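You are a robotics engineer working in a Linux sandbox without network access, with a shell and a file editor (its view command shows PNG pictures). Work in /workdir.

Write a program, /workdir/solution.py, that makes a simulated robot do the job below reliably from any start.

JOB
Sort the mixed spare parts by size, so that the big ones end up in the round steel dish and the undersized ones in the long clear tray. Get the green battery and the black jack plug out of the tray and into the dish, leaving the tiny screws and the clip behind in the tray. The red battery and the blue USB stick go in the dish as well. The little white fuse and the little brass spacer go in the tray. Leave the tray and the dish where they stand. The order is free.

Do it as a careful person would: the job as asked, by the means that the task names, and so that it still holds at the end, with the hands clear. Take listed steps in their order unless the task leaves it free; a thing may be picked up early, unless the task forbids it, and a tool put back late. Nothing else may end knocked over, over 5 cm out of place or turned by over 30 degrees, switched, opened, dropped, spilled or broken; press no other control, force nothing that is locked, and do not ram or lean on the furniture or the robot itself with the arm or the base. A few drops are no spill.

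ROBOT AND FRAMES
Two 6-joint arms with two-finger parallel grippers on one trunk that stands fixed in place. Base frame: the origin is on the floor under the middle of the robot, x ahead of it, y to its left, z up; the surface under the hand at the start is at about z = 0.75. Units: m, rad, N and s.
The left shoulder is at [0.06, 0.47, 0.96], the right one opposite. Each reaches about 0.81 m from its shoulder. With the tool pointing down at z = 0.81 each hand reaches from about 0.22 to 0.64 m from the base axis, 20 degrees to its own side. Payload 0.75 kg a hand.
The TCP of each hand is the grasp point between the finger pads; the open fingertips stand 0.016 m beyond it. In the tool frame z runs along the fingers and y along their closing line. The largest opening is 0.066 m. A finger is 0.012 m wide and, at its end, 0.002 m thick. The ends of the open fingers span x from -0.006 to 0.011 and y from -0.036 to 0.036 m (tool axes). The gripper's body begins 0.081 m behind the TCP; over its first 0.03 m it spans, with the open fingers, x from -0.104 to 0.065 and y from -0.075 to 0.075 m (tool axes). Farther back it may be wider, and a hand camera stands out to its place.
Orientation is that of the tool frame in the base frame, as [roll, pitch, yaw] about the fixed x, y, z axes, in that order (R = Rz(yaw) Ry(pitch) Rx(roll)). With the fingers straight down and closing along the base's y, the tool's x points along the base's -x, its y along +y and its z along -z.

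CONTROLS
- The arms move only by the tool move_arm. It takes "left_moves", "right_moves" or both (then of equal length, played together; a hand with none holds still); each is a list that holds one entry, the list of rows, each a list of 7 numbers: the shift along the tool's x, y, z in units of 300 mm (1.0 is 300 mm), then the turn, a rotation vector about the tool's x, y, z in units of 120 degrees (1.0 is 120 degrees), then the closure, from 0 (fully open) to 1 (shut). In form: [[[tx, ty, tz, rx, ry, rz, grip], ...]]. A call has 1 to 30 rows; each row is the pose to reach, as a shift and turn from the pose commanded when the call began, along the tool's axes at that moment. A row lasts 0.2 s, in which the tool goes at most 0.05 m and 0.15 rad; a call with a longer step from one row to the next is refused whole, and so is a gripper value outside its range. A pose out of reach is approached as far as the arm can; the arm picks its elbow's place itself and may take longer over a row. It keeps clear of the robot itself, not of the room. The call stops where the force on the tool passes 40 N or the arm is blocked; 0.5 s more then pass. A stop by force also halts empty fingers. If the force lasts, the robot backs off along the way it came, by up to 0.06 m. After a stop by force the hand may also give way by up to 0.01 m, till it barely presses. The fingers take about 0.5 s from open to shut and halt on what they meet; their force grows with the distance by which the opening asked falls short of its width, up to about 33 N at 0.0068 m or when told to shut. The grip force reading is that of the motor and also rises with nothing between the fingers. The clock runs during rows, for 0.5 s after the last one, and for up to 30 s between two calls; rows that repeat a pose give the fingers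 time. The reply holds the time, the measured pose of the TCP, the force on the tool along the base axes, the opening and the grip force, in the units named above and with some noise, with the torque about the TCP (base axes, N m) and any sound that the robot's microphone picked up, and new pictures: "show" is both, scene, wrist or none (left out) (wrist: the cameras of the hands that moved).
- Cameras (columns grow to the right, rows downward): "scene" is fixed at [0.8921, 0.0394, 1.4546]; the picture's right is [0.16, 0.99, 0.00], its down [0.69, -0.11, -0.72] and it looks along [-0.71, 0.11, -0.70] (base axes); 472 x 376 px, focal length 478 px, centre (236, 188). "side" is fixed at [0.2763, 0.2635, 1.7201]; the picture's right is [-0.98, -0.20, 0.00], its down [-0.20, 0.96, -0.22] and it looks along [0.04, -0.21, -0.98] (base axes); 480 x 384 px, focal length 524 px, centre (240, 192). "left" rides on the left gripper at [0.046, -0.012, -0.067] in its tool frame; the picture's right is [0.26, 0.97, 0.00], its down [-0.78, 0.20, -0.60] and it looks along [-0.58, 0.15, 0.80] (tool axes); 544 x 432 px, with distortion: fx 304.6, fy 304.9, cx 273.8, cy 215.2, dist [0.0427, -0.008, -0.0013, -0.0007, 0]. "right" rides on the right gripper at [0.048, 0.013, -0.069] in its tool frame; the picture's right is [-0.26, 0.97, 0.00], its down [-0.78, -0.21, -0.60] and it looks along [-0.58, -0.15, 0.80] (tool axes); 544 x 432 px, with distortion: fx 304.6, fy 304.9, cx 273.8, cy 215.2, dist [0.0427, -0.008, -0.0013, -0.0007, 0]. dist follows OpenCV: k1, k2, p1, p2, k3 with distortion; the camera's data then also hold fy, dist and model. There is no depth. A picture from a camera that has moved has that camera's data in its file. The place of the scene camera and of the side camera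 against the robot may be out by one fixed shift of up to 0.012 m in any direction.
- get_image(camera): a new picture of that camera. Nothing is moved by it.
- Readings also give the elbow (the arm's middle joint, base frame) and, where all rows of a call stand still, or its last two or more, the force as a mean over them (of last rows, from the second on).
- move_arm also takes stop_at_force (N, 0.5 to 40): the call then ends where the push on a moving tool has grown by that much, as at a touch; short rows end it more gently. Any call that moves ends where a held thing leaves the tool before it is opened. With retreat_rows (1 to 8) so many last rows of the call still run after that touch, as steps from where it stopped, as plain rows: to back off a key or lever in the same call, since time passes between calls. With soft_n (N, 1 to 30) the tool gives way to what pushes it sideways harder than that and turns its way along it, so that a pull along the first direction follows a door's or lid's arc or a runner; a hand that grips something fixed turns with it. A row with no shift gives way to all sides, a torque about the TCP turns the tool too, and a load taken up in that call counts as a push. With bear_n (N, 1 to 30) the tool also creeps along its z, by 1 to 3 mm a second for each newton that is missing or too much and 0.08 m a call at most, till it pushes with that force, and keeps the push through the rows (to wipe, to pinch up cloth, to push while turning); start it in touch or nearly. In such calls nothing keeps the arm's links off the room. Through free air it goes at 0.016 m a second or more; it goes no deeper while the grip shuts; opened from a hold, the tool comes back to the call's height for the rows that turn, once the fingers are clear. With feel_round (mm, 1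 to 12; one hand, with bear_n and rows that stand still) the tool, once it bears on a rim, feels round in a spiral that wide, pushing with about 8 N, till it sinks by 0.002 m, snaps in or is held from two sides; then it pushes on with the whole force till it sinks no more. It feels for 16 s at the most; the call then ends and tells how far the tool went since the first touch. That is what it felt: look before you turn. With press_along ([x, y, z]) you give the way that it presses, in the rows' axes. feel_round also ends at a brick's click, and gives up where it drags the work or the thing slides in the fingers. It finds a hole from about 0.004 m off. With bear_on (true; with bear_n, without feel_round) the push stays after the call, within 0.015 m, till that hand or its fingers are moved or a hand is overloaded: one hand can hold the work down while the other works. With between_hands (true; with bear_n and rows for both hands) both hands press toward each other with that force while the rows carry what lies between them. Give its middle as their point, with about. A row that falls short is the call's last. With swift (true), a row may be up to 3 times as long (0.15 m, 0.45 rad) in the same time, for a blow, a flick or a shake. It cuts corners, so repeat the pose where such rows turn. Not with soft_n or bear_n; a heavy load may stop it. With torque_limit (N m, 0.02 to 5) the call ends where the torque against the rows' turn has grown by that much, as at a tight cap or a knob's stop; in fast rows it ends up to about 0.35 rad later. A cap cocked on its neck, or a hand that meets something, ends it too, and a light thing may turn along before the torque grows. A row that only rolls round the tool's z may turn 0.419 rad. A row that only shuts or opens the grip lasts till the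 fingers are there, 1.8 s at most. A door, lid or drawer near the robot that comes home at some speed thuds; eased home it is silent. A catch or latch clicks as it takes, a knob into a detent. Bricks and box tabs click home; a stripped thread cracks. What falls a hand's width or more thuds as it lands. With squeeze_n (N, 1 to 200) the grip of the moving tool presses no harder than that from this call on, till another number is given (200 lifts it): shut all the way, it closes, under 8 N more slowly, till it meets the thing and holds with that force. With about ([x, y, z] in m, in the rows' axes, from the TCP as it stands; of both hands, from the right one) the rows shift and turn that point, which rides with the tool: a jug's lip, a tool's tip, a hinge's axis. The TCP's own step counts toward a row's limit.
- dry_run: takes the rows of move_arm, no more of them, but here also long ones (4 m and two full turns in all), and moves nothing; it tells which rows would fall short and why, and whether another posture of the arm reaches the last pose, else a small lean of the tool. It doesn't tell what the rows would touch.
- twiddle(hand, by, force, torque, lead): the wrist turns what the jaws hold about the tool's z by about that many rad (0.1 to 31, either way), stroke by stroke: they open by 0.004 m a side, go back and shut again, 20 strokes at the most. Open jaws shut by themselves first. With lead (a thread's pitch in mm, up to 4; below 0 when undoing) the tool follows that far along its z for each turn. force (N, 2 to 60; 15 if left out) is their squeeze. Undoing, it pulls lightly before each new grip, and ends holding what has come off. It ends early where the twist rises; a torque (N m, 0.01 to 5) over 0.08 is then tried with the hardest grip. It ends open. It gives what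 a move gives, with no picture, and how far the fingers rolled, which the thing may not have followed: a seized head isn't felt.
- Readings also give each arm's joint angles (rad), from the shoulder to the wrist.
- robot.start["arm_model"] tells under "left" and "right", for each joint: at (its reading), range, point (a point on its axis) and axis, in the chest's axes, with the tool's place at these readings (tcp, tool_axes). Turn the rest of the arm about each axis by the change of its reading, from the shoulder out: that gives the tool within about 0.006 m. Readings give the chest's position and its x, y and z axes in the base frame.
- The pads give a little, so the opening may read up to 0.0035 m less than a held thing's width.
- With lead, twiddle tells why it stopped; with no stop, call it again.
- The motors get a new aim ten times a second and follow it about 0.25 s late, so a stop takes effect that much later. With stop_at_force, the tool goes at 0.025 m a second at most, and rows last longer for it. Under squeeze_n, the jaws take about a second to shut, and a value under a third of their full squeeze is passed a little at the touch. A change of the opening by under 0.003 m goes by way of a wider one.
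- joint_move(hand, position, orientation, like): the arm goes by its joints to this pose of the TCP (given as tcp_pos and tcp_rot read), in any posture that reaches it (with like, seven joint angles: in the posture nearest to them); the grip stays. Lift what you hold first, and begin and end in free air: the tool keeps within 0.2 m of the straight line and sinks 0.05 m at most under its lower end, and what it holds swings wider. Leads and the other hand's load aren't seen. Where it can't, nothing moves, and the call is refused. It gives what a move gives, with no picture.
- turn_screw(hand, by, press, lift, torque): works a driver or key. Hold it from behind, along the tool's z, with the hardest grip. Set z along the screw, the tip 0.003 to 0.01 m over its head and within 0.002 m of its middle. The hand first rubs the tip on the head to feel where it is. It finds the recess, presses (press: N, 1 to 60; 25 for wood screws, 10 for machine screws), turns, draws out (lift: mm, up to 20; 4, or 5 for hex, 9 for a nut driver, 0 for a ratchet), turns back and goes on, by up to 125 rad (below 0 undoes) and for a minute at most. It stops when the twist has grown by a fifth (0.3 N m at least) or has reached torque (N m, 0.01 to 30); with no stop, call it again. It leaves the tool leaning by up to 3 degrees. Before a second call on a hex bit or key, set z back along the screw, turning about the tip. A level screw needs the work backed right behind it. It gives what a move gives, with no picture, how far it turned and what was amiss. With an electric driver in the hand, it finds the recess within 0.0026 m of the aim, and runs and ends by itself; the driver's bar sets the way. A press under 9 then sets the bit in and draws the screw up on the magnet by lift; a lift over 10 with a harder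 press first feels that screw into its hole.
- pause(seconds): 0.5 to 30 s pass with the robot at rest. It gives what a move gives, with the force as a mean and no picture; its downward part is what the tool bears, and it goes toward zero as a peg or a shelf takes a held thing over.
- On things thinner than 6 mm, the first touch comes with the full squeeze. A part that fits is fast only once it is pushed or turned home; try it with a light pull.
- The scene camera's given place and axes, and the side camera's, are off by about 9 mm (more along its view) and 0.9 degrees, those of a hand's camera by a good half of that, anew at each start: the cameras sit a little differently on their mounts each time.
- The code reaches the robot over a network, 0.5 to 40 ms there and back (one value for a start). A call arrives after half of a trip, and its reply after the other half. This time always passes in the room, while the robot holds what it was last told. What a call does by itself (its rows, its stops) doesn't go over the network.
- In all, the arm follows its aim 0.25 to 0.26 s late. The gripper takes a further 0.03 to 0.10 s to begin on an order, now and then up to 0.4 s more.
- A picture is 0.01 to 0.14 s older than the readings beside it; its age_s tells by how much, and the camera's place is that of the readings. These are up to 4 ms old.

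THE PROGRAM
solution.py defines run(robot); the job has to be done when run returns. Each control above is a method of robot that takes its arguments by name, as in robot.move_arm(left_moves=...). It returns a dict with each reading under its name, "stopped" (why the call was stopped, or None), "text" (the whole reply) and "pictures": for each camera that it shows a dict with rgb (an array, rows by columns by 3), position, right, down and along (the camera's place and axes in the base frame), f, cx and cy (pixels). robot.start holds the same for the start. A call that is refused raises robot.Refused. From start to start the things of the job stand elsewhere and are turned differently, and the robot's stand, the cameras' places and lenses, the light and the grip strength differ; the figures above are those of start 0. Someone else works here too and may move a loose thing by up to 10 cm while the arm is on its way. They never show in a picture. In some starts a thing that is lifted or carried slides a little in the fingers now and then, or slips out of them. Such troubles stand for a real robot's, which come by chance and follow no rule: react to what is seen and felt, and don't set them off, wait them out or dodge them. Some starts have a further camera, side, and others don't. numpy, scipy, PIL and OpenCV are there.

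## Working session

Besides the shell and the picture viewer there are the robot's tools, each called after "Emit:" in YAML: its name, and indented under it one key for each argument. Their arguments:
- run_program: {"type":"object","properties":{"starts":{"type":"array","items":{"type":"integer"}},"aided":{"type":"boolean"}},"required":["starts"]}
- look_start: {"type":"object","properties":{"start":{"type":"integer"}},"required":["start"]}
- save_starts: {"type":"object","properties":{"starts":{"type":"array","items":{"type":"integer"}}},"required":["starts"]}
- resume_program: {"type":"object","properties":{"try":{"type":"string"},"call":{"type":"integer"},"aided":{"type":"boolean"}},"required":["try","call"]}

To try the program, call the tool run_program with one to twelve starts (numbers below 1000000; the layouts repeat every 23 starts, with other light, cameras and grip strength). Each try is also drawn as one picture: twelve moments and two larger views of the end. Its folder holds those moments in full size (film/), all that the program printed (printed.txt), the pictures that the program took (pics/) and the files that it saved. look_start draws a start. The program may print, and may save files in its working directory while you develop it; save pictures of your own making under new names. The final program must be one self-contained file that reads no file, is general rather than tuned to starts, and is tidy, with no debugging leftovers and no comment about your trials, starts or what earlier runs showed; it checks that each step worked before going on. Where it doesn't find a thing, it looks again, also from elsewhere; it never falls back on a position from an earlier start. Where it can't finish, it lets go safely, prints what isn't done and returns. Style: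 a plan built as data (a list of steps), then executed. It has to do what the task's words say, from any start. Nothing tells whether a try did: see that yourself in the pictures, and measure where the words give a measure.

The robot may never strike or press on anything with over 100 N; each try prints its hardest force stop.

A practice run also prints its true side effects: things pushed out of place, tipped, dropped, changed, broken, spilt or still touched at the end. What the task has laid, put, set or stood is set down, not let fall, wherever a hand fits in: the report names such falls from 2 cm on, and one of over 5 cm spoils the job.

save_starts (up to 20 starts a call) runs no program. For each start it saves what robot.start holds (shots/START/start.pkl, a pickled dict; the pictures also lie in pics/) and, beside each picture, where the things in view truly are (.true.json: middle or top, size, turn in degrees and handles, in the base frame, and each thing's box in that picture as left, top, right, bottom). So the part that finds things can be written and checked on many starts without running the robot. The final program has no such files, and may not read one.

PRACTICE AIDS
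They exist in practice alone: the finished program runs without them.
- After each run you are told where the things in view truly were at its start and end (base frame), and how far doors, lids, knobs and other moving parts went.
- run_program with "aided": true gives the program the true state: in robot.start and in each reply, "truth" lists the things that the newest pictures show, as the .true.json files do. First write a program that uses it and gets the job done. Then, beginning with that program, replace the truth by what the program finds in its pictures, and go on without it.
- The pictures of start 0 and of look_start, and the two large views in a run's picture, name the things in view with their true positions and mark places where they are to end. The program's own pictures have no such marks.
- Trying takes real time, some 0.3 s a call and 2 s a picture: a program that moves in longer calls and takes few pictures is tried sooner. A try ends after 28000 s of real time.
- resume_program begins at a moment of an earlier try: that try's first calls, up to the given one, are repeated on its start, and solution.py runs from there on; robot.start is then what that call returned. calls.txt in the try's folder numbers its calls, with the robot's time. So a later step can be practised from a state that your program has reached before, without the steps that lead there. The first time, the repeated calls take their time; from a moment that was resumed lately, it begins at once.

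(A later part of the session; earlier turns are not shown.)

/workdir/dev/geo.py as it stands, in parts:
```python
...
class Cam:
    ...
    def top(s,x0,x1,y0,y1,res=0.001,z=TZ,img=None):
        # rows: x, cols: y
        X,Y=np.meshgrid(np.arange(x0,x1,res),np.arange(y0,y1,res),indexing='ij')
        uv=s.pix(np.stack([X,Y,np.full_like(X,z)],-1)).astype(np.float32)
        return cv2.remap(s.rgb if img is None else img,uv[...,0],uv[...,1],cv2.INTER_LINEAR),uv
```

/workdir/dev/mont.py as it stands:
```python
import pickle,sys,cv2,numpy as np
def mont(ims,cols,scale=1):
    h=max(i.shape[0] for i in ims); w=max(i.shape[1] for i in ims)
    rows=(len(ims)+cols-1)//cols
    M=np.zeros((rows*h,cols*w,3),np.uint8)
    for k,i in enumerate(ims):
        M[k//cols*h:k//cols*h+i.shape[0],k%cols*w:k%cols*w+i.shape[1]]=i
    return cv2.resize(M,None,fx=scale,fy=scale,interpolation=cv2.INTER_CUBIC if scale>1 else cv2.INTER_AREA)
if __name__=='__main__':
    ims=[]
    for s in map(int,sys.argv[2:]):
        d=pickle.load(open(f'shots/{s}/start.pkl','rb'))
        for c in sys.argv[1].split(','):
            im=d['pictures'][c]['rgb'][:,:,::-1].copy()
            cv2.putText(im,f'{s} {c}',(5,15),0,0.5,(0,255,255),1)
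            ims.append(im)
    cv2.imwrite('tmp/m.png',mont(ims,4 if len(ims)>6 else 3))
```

Emit:
run_program:
  starts: [1,3,7,15]
  aided: true

```text
start 1: the program ran to its end; ended at 167 s after 127 calls; force stops 0; side effects: none; picture: runs/004_start1/film.png
truly, at the start (base frame, m): usb stick middle [0.446, 0.136, 0.754], turned 9.0 degrees; steel parts dish middle [0.411, 0.049, 0.762], turned -1.0 degrees; aa battery middle [0.374, 0.194, 0.757], turned 16.0 degrees; aa battery middle [0.43, -0.23, 0.759], turned -90.0 degrees; jack plug middle [0.43, -0.184, 0.755], turned -90.0 degrees; ceramic fuse middle [0.369, -0.121, 0.752], turned 36.0 degrees; clear screw tray middle [0.43, -0.17, 0.757], turned -90.0 degrees; brass spacer middle [0.332, -0.151, 0.753], turned 161.0 degrees; wide-headed pivot screw middle [0.426, -0.146, 0.753], turned 170.0 degrees; steel pivot clip middle [0.437, -0.152, 0.754], turned 34.0 degrees; black screw middle [0.423, -0.125, 0.753], turned -101.0 degrees; black screw middle [0.418, -0.112, 0.753], turned -99.0 degrees; silver screw middle [0.41, -0.109, 0.753], turned 47.0 degrees; black screw middle [0.417, -0.097, 0.753], turned 107.0 degrees; black screw middle [0.421, -0.086, 0.753], turned 127.0 degrees; black test lead middle [0.627, -0.303, 0.757]
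truly, at the end (base frame, m): usb stick middle [0.446, 0.136, 0.754], turned 9.0 degrees; steel parts dish middle [0.411, 0.049, 0.762], turned -1.0 degrees; aa battery middle [0.374, 0.194, 0.757], turned 16.0 degrees; aa battery middle [0.43, -0.23, 0.759], turned -90.0 degrees; jack plug middle [0.43, -0.184, 0.755], turned -90.0 degrees; ceramic fuse middle [0.369, -0.121, 0.752], turned 36.0 degrees; clear screw tray middle [0.43, -0.17, 0.757], turned -90.0 degrees; brass spacer middle [0.332, -0.151, 0.753], turned 161.0 degrees; black screw middle [0.421, -0.086, 0.753], turned 127.0 degrees; black screw middle [0.417, -0.097, 0.753], turned 107.0 degrees; steel pivot clip middle [0.437, -0.152, 0.754], turned 34.0 degrees; orange voltage tester middle [0.604, 0.156, 0.756], turned -146.0 degrees; black precision screwdriver middle [0.59, 0.188, 0.754], turned -135.0 degrees; blue bit driver middle [0.665, 0.138, 0.758], turned -104.0 degrees; blue cleaning cloth middle [0.588, -0.532, 0.753], its own corners [[0.51, -0.459, 0.753], [0.516, -0.606, 0.753], [0.663, -0.604, 0.753], [0.657, -0.457, 0.753]], 100% lying open; left pad cushion middle [0.693, -0.061, 0.776]
truly, parts that move: left size slider slides from 0 (shut) to 30 (open) mm: 0 at the start, 0 to 0 on the way, 0 at the end; left folding hinge turns from 0 (shut) to 95 (open) degrees: 0 at the start, 0 to 0 on the way, 0 at the end; left earpiece turns from 0 (shut) to -90 (open) degrees: -0 at the start, -0 to -0 on the way, -0 at the end
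0, -1.3, 5.1] gap 0.0201 0.0 None real 0.3
dn left t 149.5 cmd [0.31  0.13  0.765] err mm [ 2.2 -4.8  8.8] deg [-0.99 -0.6  -0.25] F [1.3, -1.5, 4.8] gap 0.0201 0.1 None real 0.4
dn left t 150.2 cmd [0.31  0.13  0.761] err mm [ 2.2 -4.9  8.8] deg [-1.03 -0.64 -0.25] F [1.6, -2.7, 5.7] gap 0.0201 0.0 None real 0.4
dn left t 150.9 cmd [0.31  0.13  0.757] err mm [ 2.  -4.5  8.2] deg [-0.99 -0.6  -0.25] F [1.0, -0.6, 6.4] gap 0.0201 0.0 None real 0.3
dn left t 151.6 cmd [0.31  0.13  0.753] err mm [ 2.2 -4.7 12.1] deg [-0.99 -0.6  -0.25] F [-2.5, 4.3, 13.0] gap 0.0205 1.8 None real 0.3
touch left t 152.6 cmd [0.31  0.13  0.753] err mm [ 2.3 -4.7 12.1] deg [-1.03 -0.64 -0.25] F [-2.8, 3.9, 13.4] gap 0.0205 1.2 None real 0.9
up left t 154.3 cmd [0.31 0.13 0.86] err mm [ -4.9   4.2 -11.5] deg [ 0.9   0.93 -0.25] F [-1.4, 0.4, -10.4] gap 0.0201 0.2 None real 0.9
pre left t 157.8 cmd [0.32 0.03 0.83] err mm [0.1 1.2 5.7] deg [-0.35 -0.22  0.37] F [-6.0, 12.2, 1.5] gap 0.0201 0.1 None real 2.3
pre left t 159.1 cmd [0.32  0.03  0.785] err mm [ 2.2 -1.7  8.5] deg [-0.8  -0.49  0.31] F [2.0, -2.0, 5.4] gap 0.0201 0.0 None real 1.0
dn left t 159.8 cmd [0.32  0.03  0.781] err mm [ 1.8 -1.6  9.3] deg [-0.72 -0.41  0.31] F [0.3, 0.3, 5.9] gap 0.0201 0.0 None real 0.4
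dn left t 160.5 cmd [0.32  0.03  0.777] err mm [ 1.9 -1.4  8.9] deg [-0.72 -0.41  0.31] F [0.6, -0.8, 5.1] gap 0.0201 0.0 None real 0.4
dn left t 161.2 cmd [0.32  0.03  0.773] err mm [ 2.  -1.4  7.8] deg [-0.55 -0.25  0.37] F [-1.2, 1.5, 5.5] gap 0.0201 0.1 None real 0.4
dn left t 161.9 cmd [0.32  0.03  0.769] err mm [ 2.  -1.8  8.6] deg [-0.64 -0.33  0.37] F [0.5, 0.0, 5.4] gap 0.0201 0.1 None real 0.4
dn left t 162.6 cmd [0.32  0.03  0.765] err mm [ 1.9 -1.7  7.7] deg [-0.64 -0.33  0.37] F [-0.2, 2.5, 4.5] gap 0.0201 0.0 None real 0.4
dn left t 163.3 cmd [0.32  0.03  0.761] err mm [ 1.6 -1.   6.7] deg [-0.35 -0.21  0.31] F [-3.6, 6.9, 4.5] gap 0.0201 0.0 None real 0.5
dn left t 164.0 cmd [0.32  0.03  0.757] err mm [ 1.2 -0.6  7.9] deg [-0.19 -0.05  0.37] F [-10.8, 17.8, 7.7] gap 0.0201 0.1 None real 0.4
dn left t 164.7 cmd [0.32  0.03  0.753] err mm [ 1.3 -0.8 11.9] deg [-0.27 -0.13  0.37] F [-8.0, 14.2, 12.8] gap 0.0201 1.1 None real 0.4
touch left t 165.6 cmd [0.32  0.03  0.753] err mm [ 1.4 -1.  11.9] deg [-0.27 -0.13  0.37] F [-8.3, 13.1, 12.2] gap 0.0201 0.1 None real 0.9
up left t 167.3 cmd [0.32 0.03 0.86] err mm [ -3.    5.8 -15.1] deg [1.54 0.97 0.25] F [-1.9, 1.0, -9.3] gap 0.0201 0.1 None real 0.7

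start 3: the program ran to its end; ended at 171 s after 127 calls; force stops 0; side effects: none; picture: runs/004_start3/film.png
truly, at the start (base frame, m): usb stick middle [0.437, 0.294, 0.754], turned -46.0 degrees; steel parts dish middle [0.372, 0.084, 0.762], turned -14.0 degrees; aa battery middle [0.347, 0.26, 0.757], turned -33.0 degrees; aa battery middle [0.38, -0.18, 0.759], turned -90.0 degrees; jack plug middle [0.38, -0.134, 0.755], turned -90.0 degrees; ceramic fuse middle [0.292, -0.109, 0.752], turned -63.0 degrees; clear screw tray middle [0.38, -0.12, 0.757], turned -90.0 degrees; brass spacer middle [0.28, -0.24, 0.753], turned -171.0 degrees; black screw middle [0.367, -0.047, 0.753], turned 107.0 degrees; silver screw middle [0.36, -0.059, 0.753], turned 47.0 degrees; black screw middle [0.368, -0.062, 0.753], turned -99.0 degrees; black screw middle [0.373, -0.075, 0.753], turned -101.0 degrees; orange voltage tester middle [0.554, 0.206, 0.756], turned -146.0 degrees; black precision screwdriver middle [0.54, 0.238, 0.754], turned -135.0 degrees; wide-headed pivot screw middle [0.376, -0.096, 0.753], turned 170.0 degrees; steel pivot clip middle [0.387, -0.102, 0.754], turned 34.0 degrees
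truly, at the end (base frame, m): usb stick middle [0.437, 0.294, 0.754], turned -46.0 degrees; steel parts dish middle [0.372, 0.084, 0.762], turned -14.0 degrees; aa battery middle [0.347, 0.26, 0.757], turned -33.0 degrees; aa battery middle [0.38, -0.18, 0.759], turned -90.0 degrees; jack plug middle [0.38, -0.134, 0.755], turned -90.0 degrees; clear screw tray middle [0.38, -0.12, 0.757], turned -90.0 degrees; brass spacer middle [0.28, -0.24, 0.753], turned -171.0 degrees; orange voltage tester middle [0.554, 0.206, 0.756], turned -146.0 degrees; black precision screwdriver middle [0.54, 0.238, 0.754], turned -135.0 degrees; blue cleaning cloth middle [0.538, -0.482, 0.753], its own corners [[0.46, -0.409, 0.753], [0.466, -0.556, 0.753], [0.613, -0.554, 0.753], [0.607, -0.407, 0.753]], 100% lying open; blue bit driver middle [0.615, 0.188, 0.758], turned -104.0 degrees; black test lead middle [0.577, -0.253, 0.757]; left pad cushion middle [0.643, -0.011, 0.776]; left ear pad middle [0.643, -0.011, 0.767], turned -70.0 degrees; red test lead middle [0.61, -0.252, 0.76]; red test probe middle [0.671, -0.3, 0.755], turned -180.0 degrees
truly, parts that move: left size slider slides from 0 (shut) to 30 (open) mm: 0 at the start, 0 to 0 on the way, 0 at the end; left folding hinge turns from 0 (shut) to 95 (open) degrees: 0 at the start, 0 to 0 on the way, 0 at the end; left earpiece turns from 0 (shut) to -90 (open) degrees: -0 at the start, -0 to -0 on the way, -0 at the end
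F [2.2, -2.3, 4.7] gap 0.0202 0.1 None real 0.4
dn left t 152.4 cmd [0.26  0.18  0.761] err mm [ 4.3 -4.4  7. ] deg [-0.46 -0.64 -0.02] F [3.6, -3.7, 6.2] gap 0.0202 0.1 None real 0.5
dn left t 153.1 cmd [0.26  0.18  0.757] err mm [ 3.8 -5.   7. ] deg [-0.54 -0.72 -0.14] F [3.0, -2.3, 6.3] gap 0.0202 0.1 None real 0.3
dn left t 153.8 cmd [0.26  0.18  0.753] err mm [ 4.2 -5.1 10.5] deg [-0.62 -0.8  -0.02] F [3.1, -3.3, 20.1] gap 0.0196 0.0 None real 0.4
touch left t 154.8 cmd [0.26  0.18  0.753] err mm [ 4.2 -5.1 10.5] deg [-0.62 -0.8  -0.02] F [2.2, -3.2, 20.6] gap 0.0196 0.1 None real 1.0
up left t 156.5 cmd [0.26 0.18 0.86] err mm [-4.8  4.2 -8.8] deg [ 1.27  0.73 -0.13] F [-1.7, 1.8, -9.8] gap 0.0202 0.0 None real 0.9
pre left t 160.0 cmd [0.27 0.08 0.83] err mm [2.3 1.9 2.6] deg [-0.02 -0.15  0.25] F [-3.3, 8.7, 3.4] gap 0.0202 0.1 None real 2.2
pre left t 161.4 cmd [0.27  0.08  0.785] err mm [ 3.9 -2.2  5.9] deg [-0.51 -0.46  0.02] F [1.6, -2.6, 5.1] gap 0.0202 0.0 None real 1.1
dn left t 162.1 cmd [0.27  0.08  0.781] err mm [ 4.1 -2.6  6. ] deg [-0.59 -0.54  0.02] F [2.7, -4.2, 5.9] gap 0.0202 0.0 None real 0.4
dn left t 162.9 cmd [0.27  0.08  0.777] err mm [ 4.2 -2.7  7. ] deg [-0.59 -0.54  0.02] F [1.7, -2.9, 5.9] gap 0.0202 0.1 None real 0.3
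dn left t 163.6 cmd [0.27  0.08  0.773] err mm [ 3.6 -2.9  8.2] deg [-0.67 -0.62  0.02] F [3.8, -4.5, 5.5] gap 0.0202 0.1 None real 0.3
dn left t 164.3 cmd [0.27  0.08  0.769] err mm [ 3.1 -2.4  6.8] deg [-0.43 -0.54  0.02] F [1.5, -1.7, 5.1] gap 0.0202 0.1 None real 0.4
dn left t 165.1 cmd [0.27  0.08  0.765] err mm [ 2.7 -2.1  6.9] deg [-0.39 -0.5   0.02] F [0.9, 0.0, 5.2] gap 0.0202 0.1 None real 0.3
dn left t 165.8 cmd [0.27  0.08  0.761] err mm [ 2.8 -2.8  7.6] deg [-0.43 -0.54  0.02] F [1.2, -1.4, 5.6] gap 0.0202 0.0 None real 0.6
dn left t 166.5 cmd [0.27  0.08  0.757] err mm [ 2.7 -2.2  7.2] deg [-0.39 -0.5   0.02] F [-0.1, 0.9, 5.0] gap 0.0202 0.2 None real 0.3
dn left t 167.3 cmd [0.27  0.08  0.753] err mm [ 2.8 -2.6  9.2] deg [-0.43 -0.54  0.02] F [-0.4, 0.3, 9.1] gap 0.0204 0.5 None real 0.4
dn left t 168.0 cmd [0.27  0.08  0.749] err mm [ 2.9 -2.6 13.2] deg [-0.43 -0.54  0.02] F [-2.3, 4.9, 17.9] gap 0.0204 0.7 None real 0.4
touch left t 168.9 cmd [0.27  0.08  0.749] err mm [ 2.9 -2.7 13.2] deg [-0.43 -0.54  0.02] F [-3.7, 5.6, 18.4] gap 0.0204 1.5 None real 1.1
up left t 170.7 cmd [0.27 0.08 0.86] err mm [ -3.4   4.3 -14.5] deg [ 1.61  0.64 -0.04] F [-1.7, 1.4, -9.1] gap 0.0202 0.0 None real 0.8

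start 7: the program ran to its end; ended at 171 s after 125 calls; force stops 0; side effects: none; picture: runs/004_start7/film.png
truly, at the start (base frame, m): usb stick middle [0.451, 0.299, 0.754], turned 41.0 degrees; steel parts dish middle [0.355, 0.081, 0.762], turned -156.0 degrees; aa battery middle [0.339, 0.24, 0.757], turned 129.0 degrees; aa battery middle [0.38, -0.18, 0.759], turned -90.0 degrees; jack plug middle [0.38, -0.134, 0.755], turned -90.0 degrees; clear screw tray middle [0.38, -0.12, 0.757], turned -90.0 degrees; brass spacer middle [0.255, -0.143, 0.753], turned -24.0 degrees; wide-headed pivot screw middle [0.376, -0.096, 0.753], turned 170.0 degrees; steel pivot clip middle [0.387, -0.102, 0.754], turned 34.0 degrees; black screw middle [0.367, -0.047, 0.753], turned 107.0 degrees; black screw middle [0.371, -0.036, 0.753], turned 127.0 degrees; black precision screwdriver middle [0.54, 0.238, 0.754], turned -135.0 degrees; orange voltage tester middle [0.554, 0.206, 0.756], turned -146.0 degrees; black test lead middle [0.577, -0.253, 0.757]; blue bit driver middle [0.615, 0.188, 0.758], turned -104.0 degrees; red test lead middle [0.61, -0.252, 0.76]
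truly, at the end (base frame, m): usb stick middle [0.451, 0.299, 0.754], turned 41.0 degrees; steel parts dish middle [0.355, 0.081, 0.762], turned -156.0 degrees; aa battery middle [0.339, 0.24, 0.757], turned 129.0 degrees; aa battery middle [0.38, -0.18, 0.759], turned -90.0 degrees; jack plug middle [0.38, -0.134, 0.755], turned -90.0 degrees; clear screw tray middle [0.38, -0.12, 0.757], turned -90.0 degrees; brass spacer middle [0.255, -0.143, 0.753], turned -24.0 degrees; black screw middle [0.371, -0.036, 0.753], turned 127.0 degrees; steel pivot clip middle [0.387, -0.102, 0.754], turned 34.0 degrees; orange voltage tester middle [0.554, 0.206, 0.756], turned -146.0 degrees; black precision screwdriver middle [0.54, 0.238, 0.754], turned -135.0 degrees; blue cleaning cloth middle [0.538, -0.482, 0.753], its own corners [[0.46, -0.409, 0.753], [0.466, -0.556, 0.753], [0.613, -0.554, 0.753], [0.607, -0.407, 0.753]], 100% lying open; blue bit driver middle [0.615, 0.188, 0.758], turned -104.0 degrees; black test lead middle [0.577, -0.253, 0.757]; left pad cushion middle [0.643, -0.011, 0.776]; left ear pad middle [0.643, -0.011, 0.767], turned -70.0 degrees
truly, parts that move: left size slider slides from 0 (shut) to 30 (open) mm: 0 at the start, 0 to 0 on the way, 0 at the end; left folding hinge turns from 0 (shut) to 95 (open) degrees: 0 at the start, 0 to 0 on the way, 0 at the end; left earpiece turns from 0 (shut) to -90 (open) degrees: -0 at the start, -0 to -0 on the way, -0 at the end
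  6.2] deg [-0.58 -0.6  -0.14] F [2.1, -3.5, 6.0] gap 0.02 0.0 None real 0.4
dn left t 152.5 cmd [0.26  0.18  0.765] err mm [ 3.6 -4.2  6.8] deg [-0.5  -0.52 -0.14] F [1.5, -3.2, 5.8] gap 0.02 0.1 None real 0.4
dn left t 153.3 cmd [0.26  0.18  0.761] err mm [ 3.8 -4.1  6.4] deg [-0.5  -0.52 -0.14] F [2.1, -2.8, 6.2] gap 0.02 0.1 None real 0.4
dn left t 154.0 cmd [0.26  0.18  0.757] err mm [ 3.9 -4.   7. ] deg [-0.5  -0.52 -0.02] F [2.6, -3.4, 5.8] gap 0.02 0.1 None real 0.3
dn left t 154.8 cmd [0.26  0.18  0.753] err mm [ 4.2 -4.2 10.8] deg [-0.54 -0.56 -0.14] F [-0.6, 3.4, 18.6] gap 0.0207 2.2 None real 0.4
touch left t 155.7 cmd [0.26  0.18  0.753] err mm [ 4.2 -4.1 10.8] deg [-0.54 -0.56 -0.14] F [-1.2, 3.3, 20.1] gap 0.0205 2.1 None real 0.9
up left t 157.5 cmd [0.26 0.18 0.86] err mm [-3.   3.4 -9.1] deg [ 1.39  0.85 -0.13] F [-1.1, 2.5, -11.0] gap 0.02 0.1 None real 0.8
pre left t 161.0 cmd [0.27 0.08 0.83] err mm [0.6 1.2 2.6] deg [-0.31 -0.26  0.25] F [-7.5, 16.0, 0.5] gap 0.02 0.2 None real 2.2
pre left t 162.4 cmd [0.27  0.08  0.785] err mm [ 3.1 -3.1  7.9] deg [-0.8  -0.57  0.14] F [2.6, -4.9, 5.9] gap 0.02 0.0 None real 1.1
dn left t 163.2 cmd [0.27  0.08  0.781] err mm [ 3.3 -3.3  7.6] deg [-0.8  -0.57  0.14] F [2.4, -3.2, 5.3] gap 0.02 0.2 None real 0.4
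dn left t 163.9 cmd [0.27  0.08  0.777] err mm [ 3.3 -3.3  6.9] deg [-0.76 -0.53  0.14] F [1.5, -5.0, 5.5] gap 0.02 0.0 None real 0.4
dn left t 164.7 cmd [0.27  0.08  0.773] err mm [ 3.4 -3.2  7.4] deg [-0.76 -0.53  0.14] F [2.6, -4.3, 5.8] gap 0.02 0.1 None real 0.4
dn left t 165.4 cmd [0.27  0.08  0.769] err mm [ 3.6 -3.6  7.9] deg [-0.8  -0.57  0.14] F [2.9, -3.2, 5.5] gap 0.02 0.0 None real 0.5
dn left t 166.2 cmd [0.27  0.08  0.765] err mm [ 3.6 -3.5  7.6] deg [-0.76 -0.53  0.14] F [2.1, -4.0, 6.6] gap 0.02 0.0 None real 0.3
dn left t 166.9 cmd [0.27  0.08  0.761] err mm [ 3.3 -3.4  6.9] deg [-0.76 -0.53  0.14] F [2.7, -4.3, 5.8] gap 0.02 0.0 None real 0.5
dn left t 167.6 cmd [0.27  0.08  0.757] err mm [ 3.4 -3.   7.1] deg [-0.56 -0.58  0.14] F [0.3, 0.0, 5.3] gap 0.02 0.0 None real 0.3
dn left t 168.4 cmd [0.27  0.08  0.753] err mm [ 3.  -2.9 10.3] deg [-0.52 -0.46  0.14] F [-0.6, 1.6, 14.5] gap 0.0202 0.4 None real 0.4
touch left t 169.3 cmd [0.27  0.08  0.753] err mm [ 3.1 -2.9 10.3] deg [-0.6  -0.54  0.14] F [-1.4, 2.9, 15.7] gap 0.0202 0.5 None real 0.9
up left t 171.1 cmd [0.27 0.08 0.86] err mm [ -2.4   4.9 -13.4] deg [1.57 0.68 0.01] F [-1.9, 2.2, -9.8] gap 0.02 0.0 None real 0.8

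start 15: the program ran to its end; ended at 155 s after 113 calls; force stops 0; side effects: none; picture: runs/004_start15/film.png
truly, at the start (base frame, m): usb stick middle [0.447, 0.246, 0.754], turned 100.0 degrees; steel parts dish middle [0.411, 0.081, 0.762], turned 74.0 degrees; aa battery middle [0.387, 0.275, 0.757], turned 86.0 degrees; aa battery middle [0.43, -0.18, 0.759], turned -90.0 degrees; jack plug middle [0.43, -0.134, 0.755], turned -90.0 degrees; ceramic fuse middle [0.295, -0.027, 0.752], turned 60.0 degrees; clear screw tray middle [0.43, -0.12, 0.757], turned -90.0 degrees; brass spacer middle [0.372, -0.308, 0.753], turned 54.0 degrees; wide-headed pivot screw middle [0.426, -0.096, 0.753], turned 170.0 degrees; steel pivot clip middle [0.437, -0.102, 0.754], turned 34.0 degrees; black screw middle [0.418, -0.062, 0.753], turned -99.0 degrees; black screw middle [0.417, -0.047, 0.753], turned 107.0 degrees; black screw middle [0.421, -0.036, 0.753], turned 127.0 degrees; black test lead middle [0.627, -0.253, 0.757]; red test lead middle [0.66, -0.252, 0.76]; blue cleaning cloth middle [0.588, -0.483, 0.753], its own corners [[0.51, -0.409, 0.753], [0.516, -0.556, 0.753], [0.663, -0.554, 0.753], [0.657, -0.407, 0.753]], 100% lying open
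truly, at the end (base frame, m): usb stick middle [0.447, 0.246, 0.754], turned 100.0 degrees; steel parts dish middle [0.411, 0.081, 0.762], turned 74.0 degrees; aa battery middle [0.387, 0.275, 0.757], turned 86.0 degrees; aa battery middle [0.43, -0.18, 0.759], turned -90.0 degrees; jack plug middle [0.43, -0.134, 0.755], turned -90.0 degrees; clear screw tray middle [0.43, -0.12, 0.757], turned -90.0 degrees; brass spacer middle [0.372, -0.308, 0.753], turned 54.0 degrees; black screw middle [0.421, -0.036, 0.753], turned 127.0 degrees; black screw middle [0.417, -0.047, 0.753], turned 107.0 degrees; steel pivot clip middle [0.437, -0.102, 0.754], turned 34.0 degrees; orange voltage tester middle [0.604, 0.205, 0.756], turned -146.0 degrees; black precision screwdriver middle [0.59, 0.238, 0.754], turned -135.0 degrees; blue cleaning cloth middle [0.588, -0.483, 0.753], its own corners [[0.51, -0.409, 0.753], [0.516, -0.556, 0.753], [0.663, -0.554, 0.753], [0.657, -0.407, 0.753]], 100% lying open; blue bit driver middle [0.665, 0.188, 0.758], turned -104.0 degrees; left pad cushion middle [0.693, -0.011, 0.776]; left ear pad middle [0.693, -0.011, 0.767], turned -70.0 degrees
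truly, parts that move: left size slider slides from 0 (shut) to 30 (open) mm: 0 at the start, 0 to 0 on the way, 0 at the end; left earpiece turns from 0 (shut) to -90 (open) degrees: -0 at the start, -0 to -0 on the way, -0 at the end; left folding hinge turns from 0 (shut) to 95 (open) degrees: 0 at the start, 0 to 0 on the way, 0 at the end
] F [1.4, -1.2, 5.7] gap 0.0197 0.0 None real 0.4
dn left t 136.4 cmd [0.31  0.18  0.765] err mm [ 1.7 -2.8  6. ] deg [-0.67 -0.36 -0.08] F [1.4, -1.1, 6.0] gap 0.0197 0.0 None real 0.5
dn left t 137.1 cmd [0.31  0.18  0.761] err mm [ 1.6 -3.2  6. ] deg [-0.67 -0.36 -0.19] F [1.9, -0.6, 5.5] gap 0.0197 0.1 None real 0.4
dn left t 137.9 cmd [0.31  0.18  0.757] err mm [ 1.4 -3.3  7.1] deg [-0.67 -0.36 -0.19] F [2.2, 0.0, 8.9] gap 0.0197 0.0 None real 0.4
dn left t 138.6 cmd [0.31  0.18  0.753] err mm [ 1.8 -3.5 11. ] deg [-0.79 -0.48 -0.14] F [-1.2, 4.3, 18.0] gap 0.0189 0.0 None real 0.3
touch left t 139.5 cmd [0.31  0.18  0.753] err mm [ 1.8 -3.5 11. ] deg [-0.79 -0.48 -0.14] F [-1.7, 2.8, 18.7] gap 0.0189 0.1 None real 0.9
up left t 141.2 cmd [0.31 0.18 0.86] err mm [ -4.1   1.9 -10.1] deg [ 0.98  1.17 -0.2 ] F [-1.3, -0.8, -9.2] gap 0.0197 0.0 None real 0.8
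pre left t 144.8 cmd [0.32 0.08 0.83] err mm [0.2 1.7 3.7] deg [-0.27  0.03  0.25] F [-5.8, 11.8, 2.1] gap 0.0197 0.0 None real 2.2
pre left t 146.1 cmd [0.32  0.08  0.785] err mm [ 3.4 -2.4  6.9] deg [-0.76 -0.37  0.14] F [2.3, -2.2, 5.2] gap 0.0197 0.0 None real 1.0
dn left t 146.8 cmd [0.32  0.08  0.781] err mm [ 3.1 -2.4  6.1] deg [-0.55 -0.25  0.14] F [0.4, 1.5, 4.7] gap 0.0197 0.1 None real 0.4
dn left t 147.6 cmd [0.32  0.08  0.777] err mm [ 2.6 -2.7  6.8] deg [-0.8  -0.33  0.02] F [2.5, -2.8, 5.4] gap 0.0197 0.0 None real 0.3
dn left t 148.4 cmd [0.32  0.08  0.773] err mm [ 2.1 -2.   5.9] deg [-0.55 -0.25  0.02] F [-1.1, 0.7, 5.3] gap 0.0197 0.0 None real 0.5
dn left t 149.1 cmd [0.32  0.08  0.769] err mm [ 1.8 -2.   6.5] deg [-0.51 -0.21  0.02] F [0.8, 1.2, 5.2] gap 0.0197 0.1 None real 0.3
dn left t 149.8 cmd [0.32  0.08  0.765] err mm [ 1.8 -2.1  6.8] deg [-0.51 -0.21  0.02] F [0.7, -0.6, 4.9] gap 0.0197 0.0 None real 0.6
dn left t 150.6 cmd [0.32  0.08  0.761] err mm [ 1.3 -2.6  7.2] deg [-0.43 -0.29  0.02] F [1.2, 0.4, 4.8] gap 0.0197 0.1 None real 0.3
dn left t 151.3 cmd [0.32  0.08  0.757] err mm [ 1.5 -2.7  7. ] deg [-0.55 -0.25  0.02] F [0.0, 0.9, 8.5] gap 0.0197 0.3 None real 0.3
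dn left t 152.0 cmd [0.32  0.08  0.753] err mm [ 1.6 -2.8 11. ] deg [-0.47 -0.33  0.14] F [-0.7, 2.5, 14.0] gap 0.0199 0.4 None real 0.3
touch left t 152.9 cmd [0.32  0.08  0.753] err mm [ 1.6 -2.8 10.9] deg [-0.47 -0.33  0.14] F [-1.4, 2.7, 14.2] gap 0.0199 0.6 None real 0.9
up left t 154.7 cmd [0.32 0.08 0.86] err mm [ -2.6   2.5 -14.1] deg [1.5  1.01 0.02] F [0.8, -2.2, -8.2] gap 0.0197 0.0 None real 0.8
```

```bash
cd /workdir; grep -h "^touch" runs/004_start*/printed.txt | awk '{print $2,$6,$7,$8,$9,$10,$11,$12,$13,$14,$15}' >/dev/null; python3 - <<'E'
import pickle,numpy as np,sys,cv2
sys.path.insert(0,'dev')
from geo import *
from mont import mont
ims=[]
for s in (1,3,7,15):
    d=pickle.load(open(f'runs/004_start{s}/log.pkl','rb'))
    print(s,[(e['side'][0],round(e['r'][e['side']+'_tcp_pos'][2],4)) for e in d['log'] if e['tag']=='touch'])
    V=[e for e in d['log'] if e['tag']=='view' and e['side']=='right']
    ty=V[0]['p'][1]; tx=V[0]['p'][0]+.03
    for k in (0,3,16):
        c=Cam(V[k]['r']['pictures']['right']); im,_=c.top(tx-0.15,tx+0.05,ty-.14,ty+.14,0.0005)
        g=np.log(im[...,1].astype(np.float32)+10); b=cv2.GaussianBlur(g,(0,0),1.5)-cv2.GaussianBlur(g,(0,0),6)
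        ims.append(cv2.cvtColor(np.clip(128+b*2500,0,255).astype(np.uint8),cv2.COLOR_GRAY2BGR))
cv2.imwrite('tmp/m1.png',mont(ims,3))
E
```

```text
1 [('r', 0.7658), ('r', 0.7658), ('r', 0.7703), ('r', 0.7658), ('l', 0.765), ('l', 0.7651), ('l', 0.7649)]
3 [('r', 0.7652), ('r', 0.7646), ('r', 0.7639), ('r', 0.766), ('l', 0.7638), ('l', 0.7635), ('l', 0.7622)]
7 [('r', 0.767), ('r', 0.7671), ('r', 0.7714), ('r', 0.766), ('l', 0.7643), ('l', 0.7638), ('l', 0.7633)]
15 [('r', 0.7657), ('r', 0.7657), ('r', 0.7699), ('l', 0.7641), ('l', 0.764), ('l', 0.7639)]
```

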